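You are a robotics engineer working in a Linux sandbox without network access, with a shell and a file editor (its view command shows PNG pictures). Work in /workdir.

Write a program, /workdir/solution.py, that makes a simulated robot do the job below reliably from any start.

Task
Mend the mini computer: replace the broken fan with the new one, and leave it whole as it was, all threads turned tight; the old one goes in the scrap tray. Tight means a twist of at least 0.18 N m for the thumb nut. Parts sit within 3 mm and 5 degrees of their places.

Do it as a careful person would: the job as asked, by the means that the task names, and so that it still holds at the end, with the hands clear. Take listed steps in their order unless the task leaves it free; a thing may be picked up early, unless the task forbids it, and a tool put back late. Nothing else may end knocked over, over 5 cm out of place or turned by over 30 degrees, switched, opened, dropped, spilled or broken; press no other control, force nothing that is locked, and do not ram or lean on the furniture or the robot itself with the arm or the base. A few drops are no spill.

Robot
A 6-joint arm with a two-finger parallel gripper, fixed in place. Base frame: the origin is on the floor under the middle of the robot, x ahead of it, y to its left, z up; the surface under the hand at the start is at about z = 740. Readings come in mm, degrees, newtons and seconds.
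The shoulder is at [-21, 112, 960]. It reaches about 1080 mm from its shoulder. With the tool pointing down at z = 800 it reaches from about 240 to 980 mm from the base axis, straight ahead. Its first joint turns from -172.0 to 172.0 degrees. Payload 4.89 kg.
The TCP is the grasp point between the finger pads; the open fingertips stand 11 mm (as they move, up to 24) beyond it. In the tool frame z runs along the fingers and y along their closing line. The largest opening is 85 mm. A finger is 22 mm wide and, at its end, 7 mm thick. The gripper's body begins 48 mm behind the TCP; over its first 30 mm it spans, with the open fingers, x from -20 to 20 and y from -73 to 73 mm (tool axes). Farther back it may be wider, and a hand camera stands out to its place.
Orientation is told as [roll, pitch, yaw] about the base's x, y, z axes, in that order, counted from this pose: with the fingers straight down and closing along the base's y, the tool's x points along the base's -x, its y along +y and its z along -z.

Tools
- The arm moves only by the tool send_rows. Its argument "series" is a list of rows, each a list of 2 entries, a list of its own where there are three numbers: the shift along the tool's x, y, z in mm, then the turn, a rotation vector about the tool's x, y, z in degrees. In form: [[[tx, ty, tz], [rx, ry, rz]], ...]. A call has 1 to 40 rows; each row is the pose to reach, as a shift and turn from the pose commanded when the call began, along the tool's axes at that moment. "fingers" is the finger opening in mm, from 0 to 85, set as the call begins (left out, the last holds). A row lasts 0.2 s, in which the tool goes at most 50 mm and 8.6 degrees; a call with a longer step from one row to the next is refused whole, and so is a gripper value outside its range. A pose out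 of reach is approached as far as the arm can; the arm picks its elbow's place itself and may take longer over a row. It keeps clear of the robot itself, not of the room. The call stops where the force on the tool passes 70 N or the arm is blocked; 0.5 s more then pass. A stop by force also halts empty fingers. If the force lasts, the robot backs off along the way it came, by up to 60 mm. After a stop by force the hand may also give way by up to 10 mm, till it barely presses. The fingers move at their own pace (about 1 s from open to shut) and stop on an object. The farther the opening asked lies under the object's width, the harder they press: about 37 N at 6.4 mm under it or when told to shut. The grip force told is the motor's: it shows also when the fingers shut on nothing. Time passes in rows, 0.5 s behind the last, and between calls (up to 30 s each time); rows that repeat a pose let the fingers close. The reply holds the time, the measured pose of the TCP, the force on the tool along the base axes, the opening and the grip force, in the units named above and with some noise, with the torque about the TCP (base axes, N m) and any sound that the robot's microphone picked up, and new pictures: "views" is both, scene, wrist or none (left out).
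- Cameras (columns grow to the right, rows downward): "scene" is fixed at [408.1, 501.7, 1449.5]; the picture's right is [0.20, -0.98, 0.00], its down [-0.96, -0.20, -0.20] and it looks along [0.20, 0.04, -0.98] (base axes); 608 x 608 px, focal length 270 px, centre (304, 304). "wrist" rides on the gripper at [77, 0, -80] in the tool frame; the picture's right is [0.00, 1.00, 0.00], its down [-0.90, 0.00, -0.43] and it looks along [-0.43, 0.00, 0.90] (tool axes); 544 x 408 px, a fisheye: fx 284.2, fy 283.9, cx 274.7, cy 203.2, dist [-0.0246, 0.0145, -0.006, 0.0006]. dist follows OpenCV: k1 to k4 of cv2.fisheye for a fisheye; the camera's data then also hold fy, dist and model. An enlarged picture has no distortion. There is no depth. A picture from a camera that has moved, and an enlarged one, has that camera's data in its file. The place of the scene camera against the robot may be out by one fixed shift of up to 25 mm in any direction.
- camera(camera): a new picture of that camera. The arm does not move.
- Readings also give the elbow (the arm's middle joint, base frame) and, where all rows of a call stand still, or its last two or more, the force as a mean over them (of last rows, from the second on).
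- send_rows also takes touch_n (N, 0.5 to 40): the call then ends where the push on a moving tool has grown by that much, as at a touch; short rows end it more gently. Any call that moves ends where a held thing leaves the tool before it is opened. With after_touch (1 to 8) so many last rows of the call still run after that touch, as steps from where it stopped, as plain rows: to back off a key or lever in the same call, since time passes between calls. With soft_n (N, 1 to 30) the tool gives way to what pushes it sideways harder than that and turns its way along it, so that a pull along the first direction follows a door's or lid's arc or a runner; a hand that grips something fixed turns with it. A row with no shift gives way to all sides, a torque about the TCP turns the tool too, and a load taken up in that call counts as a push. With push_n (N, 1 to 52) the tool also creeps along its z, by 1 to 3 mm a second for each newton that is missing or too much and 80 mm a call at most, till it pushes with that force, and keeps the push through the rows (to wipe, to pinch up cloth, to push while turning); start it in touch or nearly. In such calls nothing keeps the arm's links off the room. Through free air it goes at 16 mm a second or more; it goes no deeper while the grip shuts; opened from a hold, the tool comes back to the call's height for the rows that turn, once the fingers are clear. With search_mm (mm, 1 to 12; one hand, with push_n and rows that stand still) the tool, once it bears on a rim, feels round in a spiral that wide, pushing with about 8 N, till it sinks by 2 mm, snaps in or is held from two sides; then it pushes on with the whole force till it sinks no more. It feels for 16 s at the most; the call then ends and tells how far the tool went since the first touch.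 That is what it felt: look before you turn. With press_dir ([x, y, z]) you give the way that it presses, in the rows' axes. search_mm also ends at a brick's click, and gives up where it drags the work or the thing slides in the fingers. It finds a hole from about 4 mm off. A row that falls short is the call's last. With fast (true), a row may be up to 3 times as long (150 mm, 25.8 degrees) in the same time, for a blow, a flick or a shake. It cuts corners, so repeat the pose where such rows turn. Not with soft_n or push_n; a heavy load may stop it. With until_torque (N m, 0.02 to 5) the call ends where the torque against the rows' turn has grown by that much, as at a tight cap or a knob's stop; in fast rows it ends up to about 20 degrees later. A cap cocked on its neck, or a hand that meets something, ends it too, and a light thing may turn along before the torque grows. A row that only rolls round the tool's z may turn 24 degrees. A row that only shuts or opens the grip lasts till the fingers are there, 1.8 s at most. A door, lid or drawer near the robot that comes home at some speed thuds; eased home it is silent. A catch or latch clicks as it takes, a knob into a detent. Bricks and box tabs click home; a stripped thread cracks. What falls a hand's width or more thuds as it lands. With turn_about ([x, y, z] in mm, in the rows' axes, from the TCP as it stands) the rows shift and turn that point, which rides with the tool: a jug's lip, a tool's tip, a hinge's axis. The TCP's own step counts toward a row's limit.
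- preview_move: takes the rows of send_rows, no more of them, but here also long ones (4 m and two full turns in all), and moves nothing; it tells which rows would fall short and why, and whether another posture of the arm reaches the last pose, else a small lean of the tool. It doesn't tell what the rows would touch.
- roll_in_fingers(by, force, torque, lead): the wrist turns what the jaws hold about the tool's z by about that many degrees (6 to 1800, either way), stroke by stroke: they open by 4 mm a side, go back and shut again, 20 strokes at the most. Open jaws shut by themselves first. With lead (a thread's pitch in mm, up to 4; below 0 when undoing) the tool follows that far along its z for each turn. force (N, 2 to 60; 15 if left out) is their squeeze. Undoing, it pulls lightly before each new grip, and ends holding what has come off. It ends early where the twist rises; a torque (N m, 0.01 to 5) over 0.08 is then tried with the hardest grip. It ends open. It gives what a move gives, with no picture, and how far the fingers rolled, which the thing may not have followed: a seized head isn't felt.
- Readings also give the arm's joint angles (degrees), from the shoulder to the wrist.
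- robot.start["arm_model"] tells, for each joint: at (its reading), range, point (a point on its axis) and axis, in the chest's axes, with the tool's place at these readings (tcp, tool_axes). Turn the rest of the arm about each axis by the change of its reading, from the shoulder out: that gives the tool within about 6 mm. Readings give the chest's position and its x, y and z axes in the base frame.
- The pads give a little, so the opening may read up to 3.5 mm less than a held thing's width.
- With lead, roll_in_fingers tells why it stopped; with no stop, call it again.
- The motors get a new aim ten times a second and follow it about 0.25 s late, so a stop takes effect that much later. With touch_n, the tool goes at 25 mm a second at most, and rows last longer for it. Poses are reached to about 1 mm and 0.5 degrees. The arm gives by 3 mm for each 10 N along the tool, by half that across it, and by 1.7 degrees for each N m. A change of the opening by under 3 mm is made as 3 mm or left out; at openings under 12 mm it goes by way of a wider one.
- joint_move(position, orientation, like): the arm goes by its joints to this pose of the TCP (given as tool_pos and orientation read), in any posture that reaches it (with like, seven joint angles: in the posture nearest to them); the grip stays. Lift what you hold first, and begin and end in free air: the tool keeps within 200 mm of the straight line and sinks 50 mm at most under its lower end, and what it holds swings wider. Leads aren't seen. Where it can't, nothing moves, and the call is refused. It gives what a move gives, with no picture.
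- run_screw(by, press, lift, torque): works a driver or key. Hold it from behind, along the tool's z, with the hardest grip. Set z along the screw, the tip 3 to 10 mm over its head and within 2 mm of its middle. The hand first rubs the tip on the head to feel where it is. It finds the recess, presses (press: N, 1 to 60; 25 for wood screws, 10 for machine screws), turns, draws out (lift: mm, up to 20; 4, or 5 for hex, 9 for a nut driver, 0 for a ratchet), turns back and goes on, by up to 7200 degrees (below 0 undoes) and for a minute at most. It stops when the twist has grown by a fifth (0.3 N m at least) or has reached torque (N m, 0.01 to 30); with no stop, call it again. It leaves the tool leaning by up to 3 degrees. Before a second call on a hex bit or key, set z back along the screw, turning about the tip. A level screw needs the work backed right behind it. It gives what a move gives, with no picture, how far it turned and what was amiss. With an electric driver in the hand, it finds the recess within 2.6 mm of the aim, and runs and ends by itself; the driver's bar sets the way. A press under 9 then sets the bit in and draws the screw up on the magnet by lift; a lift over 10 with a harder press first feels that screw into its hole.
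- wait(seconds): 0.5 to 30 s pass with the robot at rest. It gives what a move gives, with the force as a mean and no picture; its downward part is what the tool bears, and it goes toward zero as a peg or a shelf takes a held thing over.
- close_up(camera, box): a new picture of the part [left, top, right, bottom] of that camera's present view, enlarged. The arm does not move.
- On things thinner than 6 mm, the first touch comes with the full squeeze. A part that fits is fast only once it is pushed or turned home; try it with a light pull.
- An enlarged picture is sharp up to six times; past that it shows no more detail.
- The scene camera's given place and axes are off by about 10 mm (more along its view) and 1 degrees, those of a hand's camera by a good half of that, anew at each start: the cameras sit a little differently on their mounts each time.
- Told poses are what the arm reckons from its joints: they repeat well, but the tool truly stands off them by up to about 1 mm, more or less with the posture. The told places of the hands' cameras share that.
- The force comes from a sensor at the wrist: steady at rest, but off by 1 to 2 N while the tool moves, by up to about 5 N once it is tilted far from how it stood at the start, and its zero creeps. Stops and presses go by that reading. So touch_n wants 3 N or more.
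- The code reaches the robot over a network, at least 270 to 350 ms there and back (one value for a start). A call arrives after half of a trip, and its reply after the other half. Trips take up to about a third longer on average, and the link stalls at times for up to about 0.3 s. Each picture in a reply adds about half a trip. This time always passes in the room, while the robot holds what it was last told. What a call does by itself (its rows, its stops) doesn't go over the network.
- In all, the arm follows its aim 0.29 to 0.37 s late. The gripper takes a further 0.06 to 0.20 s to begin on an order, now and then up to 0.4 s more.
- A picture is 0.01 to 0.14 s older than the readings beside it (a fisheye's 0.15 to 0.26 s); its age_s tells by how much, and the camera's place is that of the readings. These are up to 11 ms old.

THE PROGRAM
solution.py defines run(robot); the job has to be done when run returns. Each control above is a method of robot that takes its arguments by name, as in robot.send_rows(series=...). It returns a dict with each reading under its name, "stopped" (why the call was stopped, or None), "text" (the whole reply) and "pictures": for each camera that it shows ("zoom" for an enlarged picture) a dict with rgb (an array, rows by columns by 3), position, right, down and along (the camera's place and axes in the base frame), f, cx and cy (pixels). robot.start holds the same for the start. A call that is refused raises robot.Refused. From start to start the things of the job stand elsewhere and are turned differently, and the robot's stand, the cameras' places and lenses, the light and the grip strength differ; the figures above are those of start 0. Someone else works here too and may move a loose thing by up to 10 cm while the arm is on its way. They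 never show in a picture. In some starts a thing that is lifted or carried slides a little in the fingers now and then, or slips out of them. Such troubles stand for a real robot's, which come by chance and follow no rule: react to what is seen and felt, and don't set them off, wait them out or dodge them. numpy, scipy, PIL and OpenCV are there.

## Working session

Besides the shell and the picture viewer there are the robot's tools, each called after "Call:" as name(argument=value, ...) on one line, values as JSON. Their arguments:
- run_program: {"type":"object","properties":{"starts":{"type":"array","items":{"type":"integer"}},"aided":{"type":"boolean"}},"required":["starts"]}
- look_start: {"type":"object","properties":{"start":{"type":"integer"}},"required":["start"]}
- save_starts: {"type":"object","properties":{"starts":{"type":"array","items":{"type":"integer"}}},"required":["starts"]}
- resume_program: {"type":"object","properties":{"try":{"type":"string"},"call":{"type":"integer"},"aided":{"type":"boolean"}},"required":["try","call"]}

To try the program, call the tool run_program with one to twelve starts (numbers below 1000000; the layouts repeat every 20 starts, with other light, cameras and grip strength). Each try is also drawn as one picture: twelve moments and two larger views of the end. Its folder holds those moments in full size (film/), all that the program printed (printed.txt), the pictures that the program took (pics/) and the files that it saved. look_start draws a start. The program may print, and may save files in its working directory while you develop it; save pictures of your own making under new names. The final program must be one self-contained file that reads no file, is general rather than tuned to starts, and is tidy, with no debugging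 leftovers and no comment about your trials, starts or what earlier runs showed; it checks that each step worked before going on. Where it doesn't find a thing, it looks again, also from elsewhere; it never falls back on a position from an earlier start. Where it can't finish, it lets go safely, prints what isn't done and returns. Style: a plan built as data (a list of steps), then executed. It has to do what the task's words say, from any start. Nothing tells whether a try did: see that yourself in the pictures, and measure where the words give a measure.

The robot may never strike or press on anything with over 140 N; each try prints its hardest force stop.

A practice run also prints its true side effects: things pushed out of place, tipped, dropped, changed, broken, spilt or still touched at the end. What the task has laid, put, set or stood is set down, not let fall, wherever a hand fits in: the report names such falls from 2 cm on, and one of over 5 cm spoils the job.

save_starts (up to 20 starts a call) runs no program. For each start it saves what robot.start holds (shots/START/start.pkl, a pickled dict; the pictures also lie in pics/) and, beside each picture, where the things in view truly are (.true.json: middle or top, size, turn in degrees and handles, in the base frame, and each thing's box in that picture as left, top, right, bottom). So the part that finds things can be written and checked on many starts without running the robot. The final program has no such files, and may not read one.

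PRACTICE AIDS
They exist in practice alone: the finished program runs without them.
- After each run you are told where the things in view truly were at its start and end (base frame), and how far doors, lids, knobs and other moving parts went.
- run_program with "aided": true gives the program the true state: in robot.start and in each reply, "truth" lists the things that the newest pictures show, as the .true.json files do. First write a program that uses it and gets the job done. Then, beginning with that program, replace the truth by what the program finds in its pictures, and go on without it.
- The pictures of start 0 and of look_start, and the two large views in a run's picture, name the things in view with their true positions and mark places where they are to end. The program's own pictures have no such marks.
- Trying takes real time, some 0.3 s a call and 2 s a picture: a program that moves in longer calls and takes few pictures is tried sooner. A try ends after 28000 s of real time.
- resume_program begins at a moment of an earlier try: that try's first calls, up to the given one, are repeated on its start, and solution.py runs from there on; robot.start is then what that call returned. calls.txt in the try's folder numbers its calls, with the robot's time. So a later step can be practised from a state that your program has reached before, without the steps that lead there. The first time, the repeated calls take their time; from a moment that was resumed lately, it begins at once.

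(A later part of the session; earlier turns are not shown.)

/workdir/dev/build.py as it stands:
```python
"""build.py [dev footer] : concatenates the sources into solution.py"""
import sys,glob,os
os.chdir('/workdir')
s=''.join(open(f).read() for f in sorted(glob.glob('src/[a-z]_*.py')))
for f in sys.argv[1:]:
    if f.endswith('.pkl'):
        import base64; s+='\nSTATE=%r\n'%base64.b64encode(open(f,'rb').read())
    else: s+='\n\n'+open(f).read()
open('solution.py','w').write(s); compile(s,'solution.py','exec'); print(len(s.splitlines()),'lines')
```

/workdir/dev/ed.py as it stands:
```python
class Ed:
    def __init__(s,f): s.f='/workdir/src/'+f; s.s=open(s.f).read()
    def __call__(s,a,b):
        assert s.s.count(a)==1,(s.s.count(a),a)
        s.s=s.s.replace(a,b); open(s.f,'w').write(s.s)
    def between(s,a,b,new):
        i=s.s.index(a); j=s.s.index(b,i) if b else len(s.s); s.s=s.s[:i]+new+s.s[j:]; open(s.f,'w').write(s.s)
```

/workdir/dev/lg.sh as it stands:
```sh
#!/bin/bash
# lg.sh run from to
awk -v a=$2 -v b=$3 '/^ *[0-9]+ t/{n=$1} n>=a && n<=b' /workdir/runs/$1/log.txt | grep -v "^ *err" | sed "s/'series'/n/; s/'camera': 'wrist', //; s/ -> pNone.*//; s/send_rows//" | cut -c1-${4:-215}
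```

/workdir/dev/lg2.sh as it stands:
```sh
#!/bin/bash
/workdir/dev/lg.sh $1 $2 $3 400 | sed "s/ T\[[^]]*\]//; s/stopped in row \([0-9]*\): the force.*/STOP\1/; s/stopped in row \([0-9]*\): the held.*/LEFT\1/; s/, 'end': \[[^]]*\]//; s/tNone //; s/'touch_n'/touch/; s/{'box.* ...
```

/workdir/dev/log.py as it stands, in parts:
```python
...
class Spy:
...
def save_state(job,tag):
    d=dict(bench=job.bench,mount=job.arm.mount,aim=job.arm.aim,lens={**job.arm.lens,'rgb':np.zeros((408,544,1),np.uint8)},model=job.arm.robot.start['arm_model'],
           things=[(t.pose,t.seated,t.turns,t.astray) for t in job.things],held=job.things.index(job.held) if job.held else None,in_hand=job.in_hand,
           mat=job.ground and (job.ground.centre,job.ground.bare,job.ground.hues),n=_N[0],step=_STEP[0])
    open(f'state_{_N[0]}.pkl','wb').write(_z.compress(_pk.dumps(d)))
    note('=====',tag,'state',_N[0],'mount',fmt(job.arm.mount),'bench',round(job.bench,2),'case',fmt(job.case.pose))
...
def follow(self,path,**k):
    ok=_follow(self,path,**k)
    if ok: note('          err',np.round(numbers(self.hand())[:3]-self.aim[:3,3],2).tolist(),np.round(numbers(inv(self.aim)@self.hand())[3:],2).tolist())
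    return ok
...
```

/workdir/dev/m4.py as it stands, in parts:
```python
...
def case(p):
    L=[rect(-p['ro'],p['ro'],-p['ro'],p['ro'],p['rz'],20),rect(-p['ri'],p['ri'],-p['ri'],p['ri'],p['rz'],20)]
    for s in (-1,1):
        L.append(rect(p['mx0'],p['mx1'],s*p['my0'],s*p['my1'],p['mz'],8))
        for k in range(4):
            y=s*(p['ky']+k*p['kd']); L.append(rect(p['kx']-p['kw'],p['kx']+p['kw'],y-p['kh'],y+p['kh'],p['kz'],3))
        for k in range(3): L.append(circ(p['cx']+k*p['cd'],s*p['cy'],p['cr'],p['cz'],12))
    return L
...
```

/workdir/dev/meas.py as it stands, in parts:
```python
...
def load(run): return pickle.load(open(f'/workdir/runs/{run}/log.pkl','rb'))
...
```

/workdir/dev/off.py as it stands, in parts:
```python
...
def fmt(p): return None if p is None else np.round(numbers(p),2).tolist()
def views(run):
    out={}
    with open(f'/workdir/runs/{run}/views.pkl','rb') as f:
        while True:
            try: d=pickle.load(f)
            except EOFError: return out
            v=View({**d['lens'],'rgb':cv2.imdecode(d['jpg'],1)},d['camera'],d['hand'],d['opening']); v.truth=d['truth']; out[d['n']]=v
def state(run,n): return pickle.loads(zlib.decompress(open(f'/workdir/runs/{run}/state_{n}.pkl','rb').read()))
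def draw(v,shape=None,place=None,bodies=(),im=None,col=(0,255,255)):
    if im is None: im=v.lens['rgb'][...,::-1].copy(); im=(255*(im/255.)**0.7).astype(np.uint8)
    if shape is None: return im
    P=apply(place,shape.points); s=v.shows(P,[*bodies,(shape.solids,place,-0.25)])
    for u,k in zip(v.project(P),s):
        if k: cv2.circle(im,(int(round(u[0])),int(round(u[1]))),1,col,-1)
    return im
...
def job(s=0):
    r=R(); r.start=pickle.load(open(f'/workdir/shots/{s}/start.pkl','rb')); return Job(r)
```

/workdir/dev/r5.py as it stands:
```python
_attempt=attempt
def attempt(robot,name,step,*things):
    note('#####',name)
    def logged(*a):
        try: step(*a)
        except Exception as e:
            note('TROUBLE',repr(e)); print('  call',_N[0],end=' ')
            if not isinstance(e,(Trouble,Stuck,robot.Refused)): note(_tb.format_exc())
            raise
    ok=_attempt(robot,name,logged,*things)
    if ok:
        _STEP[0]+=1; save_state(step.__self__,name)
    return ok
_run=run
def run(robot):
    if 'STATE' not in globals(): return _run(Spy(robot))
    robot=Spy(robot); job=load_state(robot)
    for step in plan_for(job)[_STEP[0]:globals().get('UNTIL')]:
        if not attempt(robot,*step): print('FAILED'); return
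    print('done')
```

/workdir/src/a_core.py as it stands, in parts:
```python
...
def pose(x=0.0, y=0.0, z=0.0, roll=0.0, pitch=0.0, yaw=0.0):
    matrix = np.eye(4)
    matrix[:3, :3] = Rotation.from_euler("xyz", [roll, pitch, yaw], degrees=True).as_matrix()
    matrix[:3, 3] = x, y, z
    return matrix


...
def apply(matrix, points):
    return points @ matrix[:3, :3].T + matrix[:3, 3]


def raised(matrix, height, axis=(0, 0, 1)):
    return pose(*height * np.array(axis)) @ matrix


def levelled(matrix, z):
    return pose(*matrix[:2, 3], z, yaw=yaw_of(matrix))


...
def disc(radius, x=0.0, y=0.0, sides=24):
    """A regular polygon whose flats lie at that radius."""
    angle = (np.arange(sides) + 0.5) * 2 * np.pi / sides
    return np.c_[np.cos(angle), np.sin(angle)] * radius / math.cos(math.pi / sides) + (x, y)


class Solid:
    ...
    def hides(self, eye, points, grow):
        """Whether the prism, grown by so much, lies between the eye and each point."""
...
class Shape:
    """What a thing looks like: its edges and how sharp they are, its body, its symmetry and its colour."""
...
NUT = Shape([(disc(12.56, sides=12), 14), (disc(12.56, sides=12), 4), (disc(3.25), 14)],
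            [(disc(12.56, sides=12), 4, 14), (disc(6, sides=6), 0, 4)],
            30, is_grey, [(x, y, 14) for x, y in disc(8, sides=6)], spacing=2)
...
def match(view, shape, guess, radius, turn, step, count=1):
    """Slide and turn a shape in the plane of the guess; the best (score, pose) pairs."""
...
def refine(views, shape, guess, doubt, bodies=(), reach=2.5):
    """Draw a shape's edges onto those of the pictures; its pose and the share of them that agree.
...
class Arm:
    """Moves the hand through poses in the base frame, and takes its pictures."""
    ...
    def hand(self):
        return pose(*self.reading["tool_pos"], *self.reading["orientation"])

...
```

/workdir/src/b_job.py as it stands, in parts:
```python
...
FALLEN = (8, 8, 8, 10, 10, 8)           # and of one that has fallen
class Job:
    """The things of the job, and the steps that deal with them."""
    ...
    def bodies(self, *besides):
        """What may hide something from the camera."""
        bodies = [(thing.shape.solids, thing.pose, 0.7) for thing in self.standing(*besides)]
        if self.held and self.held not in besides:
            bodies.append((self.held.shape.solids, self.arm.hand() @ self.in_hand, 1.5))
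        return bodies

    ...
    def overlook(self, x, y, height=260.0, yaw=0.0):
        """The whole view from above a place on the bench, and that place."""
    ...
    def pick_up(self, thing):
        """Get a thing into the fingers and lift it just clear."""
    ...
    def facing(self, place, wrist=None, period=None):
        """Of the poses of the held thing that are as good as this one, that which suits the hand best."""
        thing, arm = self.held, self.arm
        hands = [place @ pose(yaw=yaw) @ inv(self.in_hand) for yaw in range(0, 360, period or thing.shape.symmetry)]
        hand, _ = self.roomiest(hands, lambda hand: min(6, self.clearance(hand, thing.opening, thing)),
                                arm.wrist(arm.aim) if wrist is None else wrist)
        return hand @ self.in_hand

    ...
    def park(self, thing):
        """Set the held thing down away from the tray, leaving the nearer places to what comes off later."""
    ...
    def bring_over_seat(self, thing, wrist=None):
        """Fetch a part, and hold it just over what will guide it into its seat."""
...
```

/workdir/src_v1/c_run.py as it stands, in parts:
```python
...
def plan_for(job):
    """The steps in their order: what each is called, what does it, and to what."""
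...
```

```bash
cd /workdir && dev/lg2.sh 023_start36 268 332 0.5 | cut -c1-190
```

```text
 268 t735.8  {n: 33, touch: 3.5} -> p[737.1, 249.2, 838.2] o[-0.1, 0.0, 89.8] F[-0.2, 0.6, -0.6] w17.9 g36.1 j-80.3 
 269 close_up 
      refine CASE [737.61, 250.32, 739.85, -0.01, 0.0, 0.1] 0.92 hand: [1.12, -0.34, -98.35, -0.0, 0.1, -89.7]
      refine CASE [737.61, 250.32, 739.85, -0.01, 0.0, 0.1] 0.92 hand: [1.12, -0.34, -98.35, -0.0, 0.1, -89.7]
 270 close_up 
      refine BRACE [737.23, 250.65, 811.84, -0.08, -0.1, 89.89] 0.8 hand: [1.45, -0.08, -26.36, 0.02, -0.1, 0.09]
      refine BRACE [737.22, 250.64, 811.95, -0.1, -0.0, 89.89] 0.8 hand: [1.44, -0.07, -26.25, 0.0, -0.0, 0.09]
 271 t738.8  {n: 4} -> p[736.9, 248.3, 834.9] o[-0.1, 0.0, 89.8] F[-0.3, 0.7, -0.4] w17.9 g36.4 j-80.3 
 272 t740.1  {n: 2} -> p[737.5, 249.6, 833.9] o[-0.1, 0.0, 90.3] F[-0.7, 0.7, -0.1] w17.9 g36.7 j-80.8 
 273 t741.5  {n: 2} -> p[737.9, 248.0, 832.5] o[-0.1, 0.0, 89.8] F[-0.4, 1.1, -0.4] w17.9 g36.7 j-80.4 
 274 t743.4  {n: 17, touch: 3} -> p[738.2, 248.3, 828.9] o[-0.1, 0.0, 89.8] F[-0.3, 0.7, -0.5] w17.9 g36.6 j-80.3 STOP5
 275 close_up 
      refine BRACE [738.29, 249.56, 802.54, 0.12, -0.2, 89.9] 0.86 hand: [1.26, -0.04, -26.36, 0.22, -0.2, 0.1]
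TROUBLE Trouble('the brace stopped 14.3 mm over its seat')
 276 t746.1  {n: 6, touch: 5} -> p[738.4, 248.3, 838.8] o[-0.1, 0.0, 89.8] F[-0.8, 0.2, -0.7] w17.9 g36.4 j-80.3 
 277 close_up 
      refine BRACE [738.5, 249.57, 812.33, 0.08, -0.29, 89.9] 0.87 hand: [1.27, -0.05, -26.47, 0.18, -0.29, 0.1]
 278 t748.0  {n: 2, touch: 3.5} -> p[737.2, 248.8, 839.0] o[-0.1, 0.0, 89.8] F[-0.6, 0.5, 0.0] w17.9 g36.0 j-80.3 
 279 close_up 
      refine CASE [737.78, 250.42, 739.86, -0.01, 0.0, 0.11] 0.93 hand: [1.62, -0.4, -99.14, -0.01, 0.1, -89.69]
      refine CASE [737.78, 250.42, 739.86, -0.01, 0.0, 0.11] 0.93 hand: [1.62, -0.4, -99.14, -0.01, 0.1, -89.69]
 280 close_up 
      refine BRACE [737.3, 250.06, 812.53, -0.02, -0.29, 89.89] 0.84 hand: [1.26, -0.05, -26.47, 0.08, -0.29, 0.09]
 281 t751.1  {n: 4} -> p[737.3, 248.9, 835.4] o[-0.1, 0.0, 89.8] F[-0.2, 0.6, -1.0] w17.9 g37.1 j-80.3 
 282 t752.5  {n: 2} -> p[738.0, 249.4, 834.3] o[0.1, 0.5, 90.3] F[-0.6, 0.9, -0.5] w17.9 g36.2 j-80.6 
 283 t753.8  {n: 2} -> p[738.0, 249.5, 832.2] o[0.1, 0.4, 90.3] F[-0.1, 0.9, -0.2] w17.9 g36.4 j-80.6 
 284 t757.9  {n: 16, touch: 3} -> p[738.1, 249.7, 814.7] o[0.1, 0.4, 90.3] F[-0.5, 0.4, 0.5] w17.9 g36.3 j-80.6 STOP16
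 285 t759.5  {n: 1, 'fingers': 28.0} -> p[738.1, 249.7, 814.8] o[0.1, 0.4, 89.8] F[-0.43, 0.49, 0.36] w28.0 g0.1 j-80.1 
 286 t762.2  {n: 9, touch: 5} -> p[737.5, 249.1, 855.9] o[0.1, 0.4, 89.8] F[-0.3, 0.2, -0.3] w28.0 g0.0 j-80.2 
 287 close_up 
      refine CASE [738.08, 250.55, 739.87, -0.01, 0.0, 0.11] 0.93 hand: [2.26, -0.78, -116.02, 0.39, -0.1, -89.69]
      refine CASE [738.08, 250.55, 739.87, -0.01, 0.0, 0.11] 0.93 hand: [2.26, -0.78, -116.02, 0.39, -0.1, -89.69]
      refine CASE [738.11, 234.65, 739.86, -0.01, -0.0, 0.13] 0.57 hand: [-13.64, -0.86, -116.13, 0.39, -0.1, -89.67]
 288 close_up 
      refine BRACE [738.15, 250.41, 788.27, 0.0, -0.0, 90.1] 0.99 hand: [1.78, -0.76, -67.62, -0.1, -0.4, 0.3]
      refine BRACE [738.15, 251.02, 788.26, 0.0, 0.0, 90.1] 0.98 hand: [2.39, -0.76, -67.62, -0.1, -0.4, 0.31]
===== fit the brace state 288 mount [-78.75, 4.11, 78.14, 154.38, 0.11, 89.48] bench 739.86 case [738.08, 250.55, 739.86, 0.0, 0.0, 0.11]
##### screw on the right thumb nut
 289 t765.7  {n: 4, 'fingers': 35} -> p[737.5, 249.2, 855.9] o[-0.5, 0.0, 38.1] F[-0.1, 0.6, -0.3] w34.7 g0.0 j-28.5 
 290 t768.3  {n: 8, 'fingers': 35} -> p[659.7, 120.8, 856.4] o[-0.1, -0.1, 0.2] F[-0.4, 0.6, -0.1] w34.7 g0.0 j-1.4 
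 291 close_up 
      refine NUT [659.91, 120.93, 739.88, 0.0, -0.0, 0.22] 0.99 hand: [0.0, 0.33, -116.52, 0.1, 0.1, 0.02]
      refine NUT [659.91, 120.93, 739.88, 0.0, -0.0, 0.22] 0.99 hand: [0.0, 0.33, -116.52, 0.1, 0.1, 0.02]
 292 t771.0  {n: 5} -> p[659.7, 120.1, 796.1] o[-0.1, -0.1, 0.2] F[-0.3, 0.9, 0.5] w34.7 g0.0 j-1.5 
 293 t772.3  {n: 2} -> p[660.2, 121.4, 795.0] o[-0.1, -0.1, 0.2] F[-0.5, 0.9, 0.2] w34.7 g0.1 j-1.4 
 294 t773.7  {n: 2} -> p[659.9, 120.6, 792.7] o[-0.1, -0.1, 0.2] F[0.0, 0.7, -0.2] w34.7 g0.1 j-1.5 
 295 t776.2  {n: 8, touch: 4} -> p[659.7, 120.9, 767.1] o[-0.1, -0.1, 0.2] F[-0.4, 0.4, 0.3] w34.7 g0.0 j-1.4 
 296 t777.8  {n: 1, 'fingers': 15.0} -> p[659.8, 120.9, 767.1] o[0.1, 0.4, 0.2] F[-0.51, 0.71, 0.48] w25.9 g41.8 j-1.5 
 297 t779.7  {n: 5, touch: 5} -> p[659.6, 120.7, 775.4] o[0.1, 0.4, 0.2] F[-0.3, 0.5, -0.1] w25.9 g41.8 j-1.5 
 298 close_up 
      refine NUT [659.53, 120.49, 748.61, -0.98, 0.08, 0.35] 1.0 hand: [0.12, -0.26, -26.79, -1.08, -0.32, 0.15]
      refine NUT [659.28, 120.7, 748.87, 0.1, 0.4, 0.73] 1.0 hand: [-0.13, -0.05, -26.53, -0.0, -0.0, 0.53]
 299 t787.8  {n: 40, touch: 3.5} -> p[660.7, 182.1, 800.4] o[-0.1, 0.0, 0.2] F[-0.4, 0.9, 0.2] w14.7 g0.0 j4.4 LEFT30
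 300 t789.3  {n: 1, 'fingers': 35.0} -> p[660.8, 182.0, 800.6] o[-0.1, -0.1, 0.2] F[-0.52, 0.92, -0.01] w34.7 g0.2 j4.4 
 301 t792.6  {n: 12, touch: 5} -> p[660.2, 182.1, 856.4] o[-0.1, -0.1, 0.2] F[-0.6, 0.6, -0.3] w34.7 g0.1 j4.4 
TROUBLE Trouble('the right thumb nut has slipped out of the fingers')
===== astray right thumb nut state 301 mount [-78.75, 4.11, 78.14, 154.38, 0.11, 89.48] bench 739.86 case [738.08, 250.55, 739.86, 0.0, 0.0, 0.11]
 302 t794.6  {n: 5, 'fingers': 85} -> p[610.7, 182.0, 869.6] o[-0.1, -0.1, 0.2] F[-0.1, 0.6, 0.2] w85.1 g0.0 j4.8 
 303 camera {'camera': 'wrist'}
 304 t797.1  {n: 4, 'fingers': 85} -> p[610.8, 182.0, 869.5] o[0.0, -0.1, 50.6] F[0.0, 0.4, 0.0] w85.1 g0.1 j-45.7 
 305 t799.3  {n: 6, 'fingers': 85} -> p[643.5, 135.1, 869.5] o[0.1, -0.1, 69.8] F[-0.7, 1.1, -0.1] w85.1 g0.0 j-69.7 
 306 camera {'camera': 'wrist'}
 307 t809.1  {n: 6, 'fingers': 85} -> p[643.3, 135.3, 870.0] o[0.0, -0.2, -43.3] F[-0.5, 0.6, 0.3] w85.1 g0.0 j43.5 
 308 t811.5  {n: 7, 'fingers': 85} -> p[643.2, 228.8, 870.2] o[0.1, -0.2, -70.1] F[-0.7, 0.8, 0.1] w85.1 g0.0 j79.3 
 309 camera {'camera': 'wrist'}
 310 t815.1  {n: 9, 'fingers': 85} -> p[643.2, 229.0, 870.3] o[0.0, 0.1, 102.3] F[-0.5, 0.7, 0.2] w85.1 g0.1 j-93.2 
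 311 t817.4  {n: 7, 'fingers': 85} -> p[692.6, 143.9, 870.1] o[-0.2, 0.2, 130.1] F[-0.6, 0.5, -0.1] w85.1 g0.0 j-129.2 
 312 camera {'camera': 'wrist'}
 313 t827.2  {n: 6, 'fingers': 85} -> p[692.9, 143.8, 870.5] o[-0.1, 0.0, 26.0] F[-0.4, 0.6, -0.2] w85.1 g0.1 j-25.1 
 314 t829.5  {n: 7, 'fingers': 85} -> p[610.9, 181.5, 880.4] o[0.0, -0.1, 0.0] F[-0.4, 0.4, -0.5] w85.1 g0.1 j4.9 
 315 camera {'camera': 'wrist'}
 316 t833.5  {n: 9, 'fingers': 85} -> p[627.2, 420.9, 879.6] o[0.0, -0.1, 0.0] F[-0.4, 0.3, -0.1] w85.1 g0.1 j25.6 
 317 camera {'camera': 'wrist'}
      refine NUT [672.28, 321.0, 739.86, -0.0, -0.0, -14.55] 0.5 hand: [44.84, -99.9, -139.81, -0.03, 0.1, -14.55]
      refine NUT [672.38, 227.42, 739.86, -0.0, -0.0, -7.42] 0.68 hand: [44.94, -193.48, -139.81, -0.01, 0.1, -7.42]
      refine NUT [672.44, 311.1, 739.86, -0.0, -0.0, -7.32] 0.53 hand: [45.0, -109.8, -139.81, -0.01, 0.1, -7.32]
 318 t837.7  {n: 11, 'fingers': 85} -> p[508.0, 130.4, 879.4] o[0.1, -0.1, 0.0] F[0.2, 1.0, 0.1] w85.1 g0.0 j-0.5 
 319 camera {'camera': 'wrist'}
      refine NUT [629.28, 178.35, 739.86, 0.0, 0.0, 15.2] 0.51 hand: [121.04, 47.7, -139.83, -0.07, 0.12, 15.2]
      refine NUT [638.67, 179.22, 739.86, 0.0, 0.0, 0.56] 0.65 hand: [130.42, 48.58, -139.85, -0.1, 0.1, 0.56]
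ASTRAY right thumb nut [638.67, 179.22, 739.86, 0.0, 0.0, 0.56] tilt 0.0 centre [638.7 179.2 746.9] cpu 16.3
 320 t841.4  {n: 7, 'fingers': 35} -> p[638.7, 179.6, 855.7] o[-0.1, 0.1, 0.0] F[-0.8, 1.0, 0.0] w34.7 g0.1 j4.5 
 321 close_up 
 322 t844.0  {n: 5, 'fingers': 85} -> p[589.2, 179.6, 879.5] o[0.0, 0.1, 0.0] F[0.0, 0.6, 0.5] w85.1 g0.1 j4.9 
 323 camera {'camera': 'wrist'}
      refine NUT [640.49, 179.2, 739.86, -0.0, 0.0, 15.18] 0.58 hand: [51.54, -0.4, -139.55, -0.03, -0.1, 15.18]
TROUBLE Trouble('the right thumb nut was not where it had been')
 324 t847.4  {n: 5, 'fingers': 35} -> p[640.5, 179.2, 856.0] o[0.0, 0.0, 0.0] F[-0.9, 0.6, -0.1] w34.7 g0.1 j4.4 
 325 close_up 
 326 t850.0  {n: 5, 'fingers': 85} -> p[590.2, 179.3, 879.5] o[0.0, 0.1, 0.0] F[-0.3, -0.1, -0.3] w85.1 g0.0 j4.8 
 327 camera {'camera': 'wrist'}
      refine NUT [681.02, 267.42, 739.86, 0.0, 0.0, 0.36] 0.5 hand: [91.06, 88.12, -139.48, -0.0, -0.1, 0.36]
 328 t853.9  {n: 10, 'fingers': 85} -> p[627.8, 420.9, 879.4] o[-0.1, 0.1, 0.0] F[-0.5, 0.2, 0.3] w85.1 g0.0 j25.6 
 329 camera {'camera': 'wrist'}
      refine NUT [672.53, 321.0, 739.86, -0.0, -0.0, 15.56] 0.5 hand: [44.97, -99.66, -139.63, 0.07, -0.12, 15.56]
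      refine NUT [672.9, 269.41, 739.86, 0.0, -0.0, -15.28] 0.5 hand: [45.35, -151.25, -139.72, 0.12, -0.07, -15.28]
      refine NUT [673.02, 227.63, 739.86, -0.0, 0.0, 7.63] 0.68 hand: [45.46, -193.03, -139.79, 0.09, -0.11, 7.63]
      refine NUT [672.47, 310.59, 739.86, -0.0, -0.0, -6.82] 0.58 hand: [44.91, -110.07, -139.65, 0.11, -0.09, -6.82]
 330 t858.1  {n: 11, 'fingers': 85} -> p[508.2, 130.1, 879.6] o[0.0, 0.0, 0.0] F[-0.4, 1.2, 0.2] w85.1 g0.1 j-0.5 
 331 camera {'camera': 'wrist'}
      refine NUT [644.58, 179.47, 739.86, 0.0, -0.0, 0.79] 0.5 hand: [136.38, 49.37, -139.74, 0.0, -0.0, 0.79]
      refine NUT [629.78, 178.13, 739.86, 0.0, 0.0, -0.72] 0.63 hand: [121.58, 48.03, -139.74, 0.0, 0.0, -0.72]
      refine NUT [638.91, 179.38, 739.86, 0.0, 0.0, -0.16] 0.59 hand: [130.71, 49.28, -139.74, 0.0, 0.0, -0.16]
TROUBLE Trouble('the right thumb nut was not where it had been')
 332 t861.5  {n: 7, 'fingers': 35} -> p[629.8, 177.5, 855.8] o[0.2, 0.1, -0.5] F[-0.4, 0.5, 0.5] w34.7 g0.0 j4.8 
```

View /workdir/runs/023_start36/film.png

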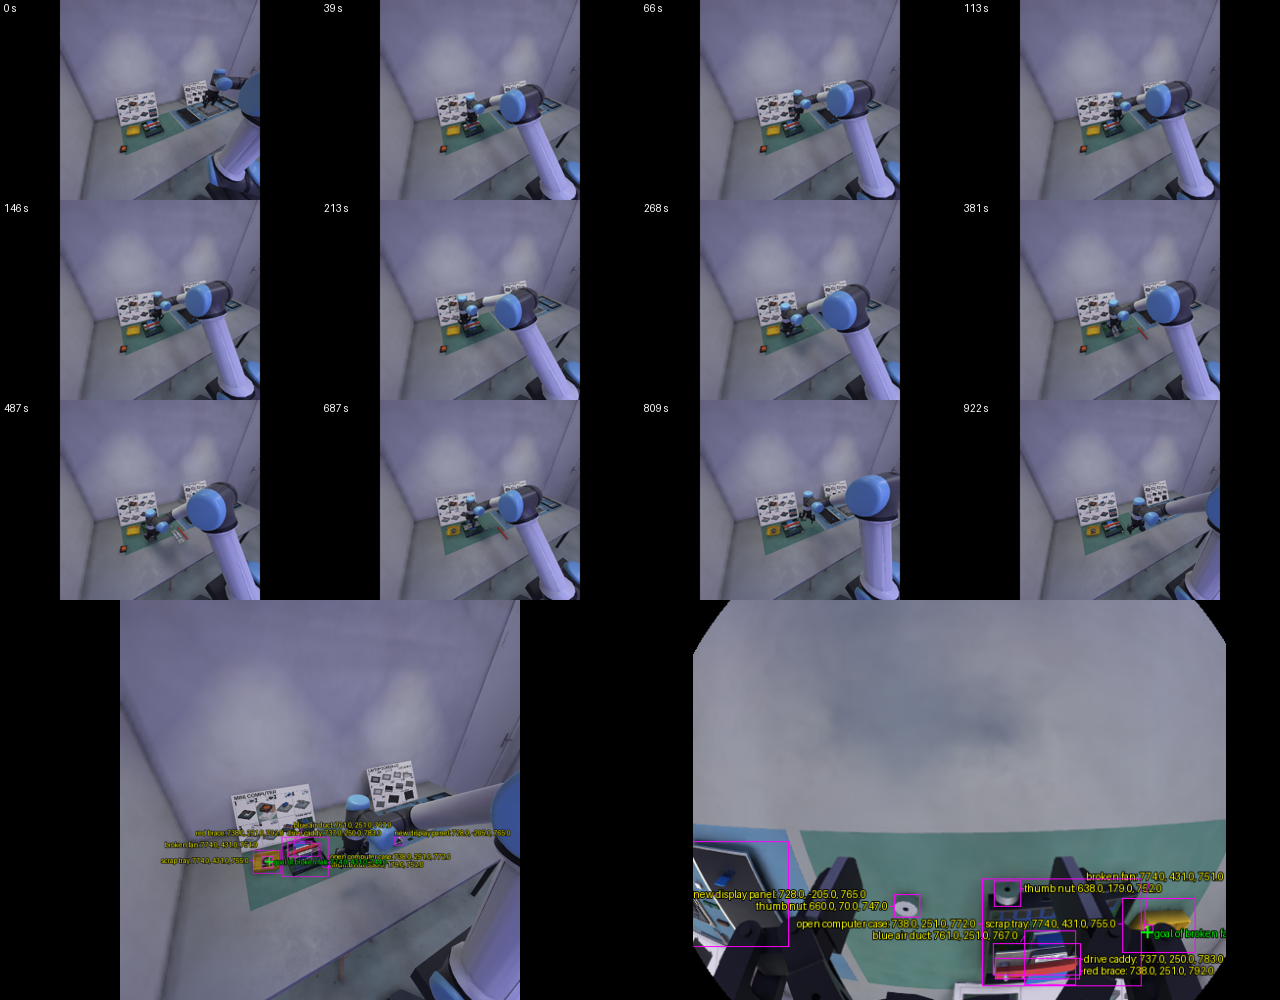

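```bash
cd /workdir && cat dev/view.py | head -30; cat > /tmp/v.py <<'EOF'
import sys; sys.path.insert(0,'/workdir/dev')
from off import *
V=views('023_start36')
ims=[draw(V[n]) for n in (298,303,306,309,312,321)]
ims=[cv2.resize(i,(544,408)) for i in ims]
cv2.imwrite('/tmp/m.png',np.vstack([np.hstack(ims[:3]),np.hstack(ims[3:])]))
EOF
python3 /tmp/v.py
```

```text
import pickle,sys,cv2,numpy as np
def mont(ims,tags,out,cols,cell=544):
    rows=(len(ims)+cols-1)//cols
    M=np.zeros((rows*cell,cols*cell,3),np.uint8)
    for k,i in enumerate(ims):
        s=cell/max(i.shape[:2]); 
        i=cv2.resize(i,None,fx=s,fy=s,interpolation=cv2.INTER_AREA)[:cell,:cell].copy() if s!=1 else i.copy()
        cv2.putText(i,tags[k],(4,14),0,0.5,(0,255,255),1)
        M[k//cols*cell:k//cols*cell+i.shape[0],k%cols*cell:k%cols*cell+i.shape[1]]=i
    cv2.imwrite(out,M)
if __name__=='__main__':
    L=pickle.load(open(sys.argv[1],'rb'))
    if len(sys.argv)==2: print([(i,l['tag']) for i,l in enumerate(L)])
    else:
        idx=[int(x) for x in sys.argv[4:]]
        mont([L[i]['pic']['rgb'][...,::-1] for i in idx],[f"{i} {L[i]['tag']}" for i in idx],sys.argv[2],int(sys.argv[3]))
```

View /tmp/m.png

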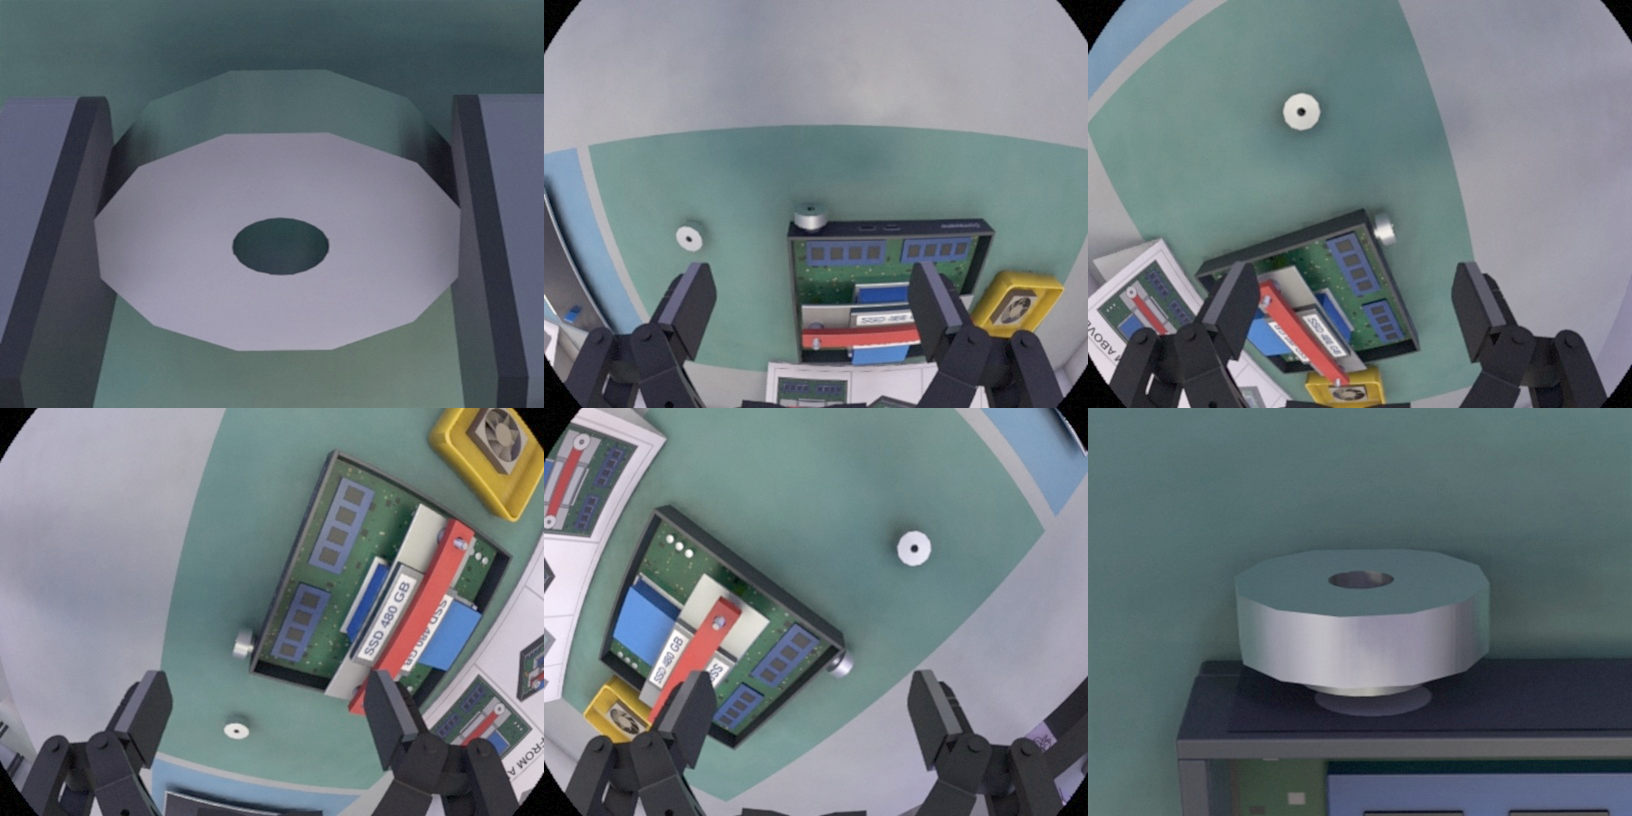

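```bash
cd /workdir && cp -r src src_v2 && cat > /tmp/e4.py <<'EOF'
import sys; sys.path.insert(0,'/workdir/dev')
from ed import Ed
e=Ed('a_core.py')
e('''TOOL_AXES = np.diag''','''UPRIGHT = np.eye(4)
TOOL_AXES = np.diag''')
e('''        covered = [solid.hides(np.array([0, 0, 1e4]), self.points, -0.25) for solid in self.solids]
        self.upper = np.flatnonzero(~np.any(covered, 0) & (self.points[:, 2] > 0))
        self.corners = np.concatenate([solid.corners for solid in self.solids])
''','''        self.corners = np.concatenate([solid.corners for solid in self.solids])
        self.upper_count = self.upper(UPRIGHT).sum()
''')
e('''        self.symmetry, self.tint, self.spots, self.blur = symmetry, tint, np.array(spots, float), blur
''','''        self.symmetry, self.tint, self.spots, self.blur = symmetry, tint, np.array(spots, float), blur

    def upper(self, attitude):
        """Which points of its edges show from above, as it lies like that."""
        covered = [solid.hides(1e4 * attitude[2, :3], self.points, -0.25) for solid in self.solids]
        return ~np.any(covered, 0) & (apply(attitude, self.points)[:, 2] > 0.1)

    def tipped(self, angle):
        """Its attitude when it rests on z = 0, tipped by that angle."""
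        attitude = pose(pitch=angle) @ pose(z=-self.height / 2)
        return raised(attitude, -apply(attitude, self.corners)[:, 2].min())
''')
e('''def match(view, shape, guess, radius, turn, step, count=1):
    """Slide and turn a shape in the plane of the guess; the best (score, pose) pairs."""
    upper = shape.upper[::max(1, len(shape.upper) // 150)]
    points, tangents = shape.points[upper], shape.tangents[upper]
''','''def match(view, shape, guess, radius, turn, step, count=1, attitude=UPRIGHT):
    """Slide and turn a shape on the plane of the guess; the best (score, pose) pairs."""
    upper = np.flatnonzero(shape.upper(attitude))[::max(1, shape.upper_count // 150)]
    points, tangents = apply(attitude, shape.points[upper]), shape.tangents[upper] @ attitude[:3, :3].T
    eye = apply(inv(guess), view.camera[:3, 3])
''')
e('''    slide, margin = math.ceil(radius / step), math.ceil(shape.radius / step) + 1
''','''    slide, margin = math.ceil(radius / step), math.ceil(norm(points[:, :2], axis=1).max() / step) + 1
''')
e('''    turn = min(turn, shape.symmetry / 2)
''','')
e('''        weights = -(along[:, 0] - 1j * along[:, 1]).astype(np.complex64) ** 2 / len(points)
''','''        along = along[:, :2] * eye[2] - along[:, 2:] * eye[:2]
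        weights = -np.exp(-2j * np.arctan2(along[:, 1], along[:, 0])).astype(np.complex64) / len(points)
''')
e('''        found.append((score[i, j], guess @ pose((i - slide) * step, (j - slide) * step, yaw=best_yaw[i, j])))
''','''        shift = pose((i - slide) * step, (j - slide) * step, yaw=best_yaw[i, j])
        found.append((score[i, j], guess @ shift @ attitude))
''')
e("0.35 * len(shape.upper) * len(views)","0.35 * shape.upper_count * len(views)")
e('''NUT = Shape([(disc(12.56, sides=12), 14), (disc(12.56, sides=12), 4), (disc(3.25), 14)],
            [(disc(12.56, sides=12), 4, 14), (disc(6, sides=6), 0, 4)],
            30, is_grey, [(x, y, 14) for x, y in disc(8, sides=6)], spacing=2)''','''NUT = Shape([(disc(12.56, sides=12), z) for z in (4, 14)] + [(disc(3.25), z) for z in (0, 14)] + [(disc(6), 0)],
            [(disc(12.56, sides=12), 4, 14), (disc(6, sides=12), 0, 4)], 30, spacing=2)''')
e=Ed('b_job.py')
e("match(view, shape, around, radius, 180, step, 6)","match(view, shape, around, radius, shape.symmetry / 2, step, 6)")
EOF
python3 /tmp/e4.py; cat > /tmp/t.py <<'EOF'
import sys; sys.path.insert(0,'/workdir/dev')
from off import *
run='023_start36'; V=views(run); d=state(run,301); j=job(); j.bench=d['bench']
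for t,(t.pose,t.seated,t.turns,t.astray) in zip(j.things,d['things']): pass
th=j.nuts[0]; last=th.pose; bodies=j.bodies(th); print(fmt(last))
for pair in ((303,306),(309,312)):
    t0=time.process_time(); vs=[V[n] for n in pair]
    M=[(*match(v,NUT,levelled(last,z),70,180,1.2,attitude=NUT.tipped(a))[0],a,z) for v in vs for z in np.arange(j.bench,last[2,3]+12,10) for a in range(0,181,30)]
    M.sort(key=lambda p:-p[0]); t1=time.process_time()
    for s,p,a,z in M[:30]:
        p0=p
        for r in (8,3): p,ag=refine(vs,NUT,p,FALLEN,bodies,r)
        print(round(s,2),a,round(z-740),np.round(apply(p0,np.array([0,0,7]))),'->',np.round(apply(p,np.array([0,0,7]))),np.round(p[:3,2],2),round(ag,2))
    print(t1-t0,time.process_time()-t1)
EOF
python3 /tmp/t.py
```

```text
[660.57, 182.01, 773.87, -0.1, 0.0, 0.73]
0.87 120 10 [669. 157. 764.] -> [670. 157. 763.] [-0.   -0.91 -0.42] 0.57
0.86 60 10 [687. 154. 762.] -> [691. 153. 762.] [0.01 0.91 0.42] 0.64
0.85 120 0 [675. 162. 754.] -> [670. 160. 757.] [-0.   -0.91 -0.42] 0.6
0.85 60 0 [692. 158. 752.] -> [695. 160. 748.] [0.   0.91 0.42] 0.61
0.82 120 20 [665. 152. 774.] -> [671. 157. 767.] [ 0.01 -0.86 -0.51] 0.62
0.81 60 20 [671. 149. 772.] -> [675. 153. 762.] [0.01 0.91 0.42] 0.55
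0.78 120 10 [728. 244. 764.] -> [728. 244. 764.] [-0.85 -0.16 -0.5 ] 0.0
0.76 60 30 [660. 144. 782.] -> [663. 150. 768.] [0.   0.9  0.43] 0.55
0.76 120 30 [662. 147. 784.] -> [670. 154. 771.] [ 0.01 -0.87 -0.5 ] 0.55
0.75 60 10 [728. 245. 762.] -> [728. 245. 762.] [0.85 0.16 0.5 ] 0.0
0.74 120 0 [704. 243. 754.] -> [712. 245. 749.] [-0.71 -0.17 -0.68] 0.0
0.73 60 40 [665. 138. 792.] -> [671. 148. 772.] [-0.    0.9   0.44] 0.46
0.72 120 20 [718. 232. 774.] -> [718. 232. 774.] [-0.85 -0.16 -0.5 ] 0.0
0.71 60 0 [648. 200. 752.] -> [653. 193. 748.] [0.66 0.32 0.68] 0.5
0.71 90 10 [672. 168. 762.] -> [672. 168. 760.] [ 0.05  1.   -0.02] 0.79
0.7 120 40 [660. 141. 794.] -> [665. 153. 773.] [ 0.01 -0.87 -0.49] 0.53
0.7 90 0 [678. 167. 752.] -> [682. 167. 744.] [0.06 1.   0.  ] 0.0
0.69 90 20 [664. 169. 772.] -> [666. 168. 771.] [ 0.05  1.   -0.02] 0.71
0.68 60 20 [717. 238. 772.] -> [717. 238. 772.] [0.85 0.16 0.5 ] 0.0
0.67 90 30 [718. 164. 782.] -> [724. 165. 777.] [ 0.13 -0.96 -0.26] 0.38
0.66 90 40 [702. 244. 792.] -> [700. 242. 795.] [-0.92  0.4  -0.01] 0.52
0.66 90 30 [705. 252. 782.] -> [703. 248. 785.] [-0.93  0.36 -0.03] 0.49
0.66 90 40 [711. 163. 792.] -> [714. 164. 796.] [-0.06 -1.    0.  ] 0.5
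0.65 120 30 [707. 229. 784.] -> [699. 222. 793.] [-0.89 -0.01 -0.45] 0.59
0.63 90 20 [706. 232. 772.] -> [708. 234. 770.] [ 0.96 -0.29 -0.02] 0.37
0.63 60 30 [706. 231. 782.] -> [697. 225. 795.] [0.75 0.17 0.63] 0.4
0.62 90 10 [710. 240. 762.] -> [713. 239. 759.] [ 0.86 -0.45  0.25] 0.0
0.61 120 40 [695. 229. 794.] -> [692. 226. 800.] [-0.89 -0.02 -0.45] 0.61
0.57 90 0 [716. 250. 752.] -> [716. 250. 752.] [ 0.94 -0.33  0.  ] 0.0
0.56 60 40 [695. 228. 792.] -> [692. 226. 799.] [0.86 0.   0.51] 0.59
5.0776562169999995 1.5531369470000005
0.86 60 40 [671. 246. 792.] -> [671. 246. 792.] [-0.9  -0.01  0.43] 0.59
0.84 120 30 [687. 150. 784.] -> [685. 157. 771.] [-0.02 -0.91 -0.4 ] 0.42
0.84 60 30 [666. 242. 782.] -> [667. 241. 783.] [-0.9  -0.01  0.43] 0.66
0.84 120 20 [684. 155. 774.] -> [684. 158. 769.] [-0.01 -0.91 -0.42] 0.42
0.83 120 40 [691. 145. 794.] -> [687. 155. 776.] [-0.   -0.93 -0.37] 0.33
0.81 120 0 [688. 161. 754.] -> [689. 162. 756.] [-0.    0.82 -0.57] 0.52
0.81 60 20 [661. 253. 772.] -> [663. 252. 773.] [-0.93  0.04  0.36] 0.47
0.81 120 10 [684. 159. 764.] -> [682. 161. 763.] [-0.02 -0.89 -0.45] 0.44
0.79 120 10 [685. 168. 764.] -> [685. 169. 766.] [-0.01  0.83 -0.56] 0.52
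0.79 60 10 [669. 170. 762.] -> [671. 171. 758.] [ 0.03 -0.91  0.42] 0.51
0.78 60 0 [690. 162. 752.] -> [689. 163. 751.] [-0.  -0.8  0.6] 0.41
0.78 60 20 [667. 177. 772.] -> [664. 178. 769.] [ 0.05 -0.9   0.43] 0.54
0.78 60 10 [695. 155. 762.] -> [692. 156. 760.] [-0.    0.9   0.44] 0.33
0.77 120 0 [675. 164. 754.] -> [674. 166. 751.] [-0.02 -0.89 -0.45] 0.5
0.75 60 0 [692. 160. 752.] -> [692. 162. 746.] [0.   0.94 0.35] 0.44
0.75 60 30 [670. 185. 782.] -> [670. 186. 780.] [ 0.08 -0.86  0.5 ] 0.47
0.74 120 20 [686. 175. 774.] -> [683. 174. 774.] [-0.    0.82 -0.57] 0.57
0.72 90 40 [697. 250. 792.] -> [699. 247. 791.] [ 1.    0.02 -0.05] 0.38
0.72 60 40 [666. 193. 792.] -> [668. 192. 789.] [-0.01 -0.85  0.53] 0.51
0.7 90 20 [707. 246. 772.] -> [702. 246. 781.] [ 0.96  0.24 -0.16] 0.43
0.69 90 30 [702. 243. 782.] -> [703. 241. 781.] [ 0.99  0.09 -0.05] 0.43
0.69 90 10 [711. 252. 762.] -> [715. 251. 756.] [ 0.94  0.33 -0.01] 0.0
0.67 120 30 [670. 183. 784.] -> [668. 183. 786.] [ 0.   0.8 -0.6] 0.42
0.66 90 0 [718. 227. 752.] -> [718. 227. 752.] [0.94 0.35 0.  ] 0.0
0.6 120 40 [666. 192. 794.] -> [669. 188. 793.] [-0.01  0.82 -0.58] 0.45
0.52 150 40 [652. 122. 792.] -> [654. 105. 775.] [-0.03 -0.7  -0.71] 0.32
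0.52 180 40 [689. 199. 787.] -> [690. 199. 787.] [ 0.17 -0.1  -0.98] 0.34
0.51 180 30 [685. 206. 777.] -> [685. 204. 779.] [-0.02  0.17 -0.99] 0.43
0.51 180 40 [652. 118. 787.] -> [651. 119. 791.] [-0.03  0.18 -0.98] 0.22
0.51 180 10 [637. 176. 757.] -> [641. 177. 759.] [ 0.23  0.35 -0.91] 0.38
10.16829162 1.897280477999999
```

```bash
cd /workdir && grep -n "true thumb" runs/022_start20/log.txt | head -3; python3 - <<'EOF'
import pickle
with open('/workdir/runs/022_start20/views.pkl','rb') as f:
    for i in range(12):
        d=pickle.load(f)
    for t in d['truth']: print(t)
EOF
cat > dev/nutdrop.py <<'EOF'

# ---- development: drop the nuts again and again, and keep pictures of how they lie
import random as _rnd
class Lost(Exception): pass
_carry=Job.carry; _glide=Arm.glide; _JOB=[None]; _DROP=[False]
def carry(self,place):
    _JOB[0]=self; return _carry(self,place)
Job.carry=carry
def glide(self,path,**k):
    job=_JOB[0]
    if k.get('touch_n')==3.5 and _DROP[0] and len(path)>15:
        _DROP[0]=False
        over=[i for i,p in enumerate(path) if np.abs((inv(job.case.pose)@p)[:2,3]).max()<115]
        n=_rnd.choice(over) if over and _rnd.random()<0.85 else _rnd.randrange(len(path))
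        if not _glide(self,path[:n+1],**k): return False
        note('DROP',job.held.name,'row',n,'of',len(path),fmt(inv(job.case.pose)@self.hand()@job.in_hand))
        self.follow([self.aim],fingers=job.held.width+6); self.follow([self.aim],fingers=job.held.width-10)
        return False
    return _glide(self,path,**k)
Arm.glide=glide
def find_astray(self,thing):
    save_state(self,'astray '+thing.name); last=thing.pose; seen=[]
    for yaw in (0,70,-70,130):
        self.overlook(*last[:2,3],130,yaw)
        seen+=[t for t in _LAST[0] if t['name']=='thumb nut' and 'centre' in t]
        self.arm.look(np.array([[*last[:2,3],self.bench+15]]),60)
    other=next(n for n in self.nuts if n is not thing)
    seen=[t for t in seen if norm(np.array(t['centre'])-apply(other.pose,np.array([0,0,7])))>8]
    if not seen: note('NUT unseen'); print('unseen'); raise Lost
    t=seen[0]; local=np.round(apply(inv(self.case.pose),np.array(t['centre'],float)))
    note('NUT',t); print('from',np.round((inv(self.case.pose)@last)[:3,3]),'to',local,'tilt',t['tilt'])
    thing.pose=pose(*np.array(t['centre'])-(0,0,7),yaw=t['yaw']); thing.astray=False
    if t['tilt']>12: raise Lost
    if t['tilt']>1 or local[2]>9: thing.pose=thing.pose@pose(roll=0.2)
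Job.find_astray=find_astray
_LAST=[[]]; _look2=Arm.look
def look(self,*a,**k):
    v=_look2(self,*a,**k); return v
_note=note
def note(*a):
    if _TRUTH[0]: _LAST[0]=_TRUTH[0]
    _note(*a)
def run(robot):
    robot=Spy(robot); job=Job(robot)
    for step in plan_for(job)[:4]: attempt(robot,*step)
    def shuttle(nut):
        job.bring_over_seat(nut,-157); job.park(nut)
    for nut in job.nuts:
        try:
            _DROP[0]=True; attempt(robot,'off',job.lay_aside,nut)
            for k in range(3):
                _DROP[0]=True
                if not attempt(robot,'shuttle',shuttle.__get__(job).__self__.shuttle,nut): break
        except Lost: pass
def _shuttle(self,nut):
    self.pick_up(nut); self.carry(self.facing(self.case.pose@nut.seat,0)); self.park(nut)
Job.shuttle=_shuttle
def run(robot):
    robot=Spy(robot); job=Job(robot)
    for step in plan_for(job)[:4]: attempt(robot,*step)
    for nut in job.nuts:
        try:
            for k in range(4):
                _DROP[0]=True
                if not attempt(robot,'move',job.shuttle if k else job.lay_aside,nut): break
        except Lost: pass
_print=print
def print(*a,**k):
    if not str(a[0]).startswith(('Trying','  call')) or ('slipped' not in str(a[0]) and 'call' not in str(a[0])): _print(*a,**k)
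EOF
python3 dev/build.py dev/log.py dev/r5.py dev/nutdrop.py
```

```text
9:        true thumb nut (638.0, 318.0, 803.0) -90.0 0
10:        true thumb nut (638.0, 182.0, 803.0) -90.0 0
175:        true thumb nut (638.0, 182.0, 819.0) 179.0 0
{'name': 'new fan', 'centre': [576.0, 429.0, 747.0], 'size': [50.0, 50.0, 15.0], 'yaw': 66.0, 'tilt': 0, 'foot_top_z': [740.0, 755.0]}
{'name': 'drive caddy', 'centre': [638.0, 250.0, 783.0], 'size': [160.0, 56.0, 12.0], 'yaw': -90.0, 'tilt': 0, 'foot_top_z': [777.0, 788.0]}
{'name': 'red brace', 'centre': [638.0, 250.0, 792.0], 'size': [160.0, 18.0, 8.0], 'yaw': -90.0, 'tilt': 0, 'foot_top_z': [788.0, 796.0]}
{'name': 'blue air duct', 'centre': [661.0, 250.0, 767.0], 'size': [59.0, 104.0, 18.0], 'yaw': -90.0, 'tilt': 0, 'foot_top_z': [758.0, 776.0]}
{'name': 'thumb nut', 'centre': [638.0, 318.0, 803.0], 'size': [26.0, 26.0, 14.0], 'yaw': -90.0, 'tilt': 0, 'foot_top_z': [796.0, 810.0]}
{'name': 'thumb nut', 'centre': [560.0, 121.0, 747.0], 'size': [26.0, 26.0, 14.0], 'yaw': 45.0, 'tilt': 0, 'foot_top_z': [740.0, 754.0]}
{'name': 'scrap tray', 'top': [708.0, 480.0, 744.0], 'size': [114.0, 94.0], 'yaw': -90.0}
{'name': 'open computer case', 'centre': [638.0, 250.0, 772.0], 'size': [180.0, 180.0, 64.0], 'yaw': -90.0, 'tilt': 0, 'foot_top_z': [740.0, 804.0]}
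{'name': 'mini computer leaflet', 'centre': [897.0, 192.0, 873.0], 'size': [420.0, 193.0, 265.0], 'yaw': -91.0, 'tilt': 0, 'foot_top_z': [740.0, 1005.0]}
{'name': 'new display panel', 'centre': [628.0, -205.0, 765.0], 'size': [268.0, 158.0, 22.0], 'yaw': 0.0, 'tilt': 0, 'foot_top_z': [754.0, 776.0]}
{'name': 'scrap tray', 'centre': [708.0, 480.0, 755.0], 'size': [120.0, 100.0, 30.0], 'yaw': -90.0, 'tilt': 0, 'foot_top_z': [740.0, 770.0]}
1502 lines
```

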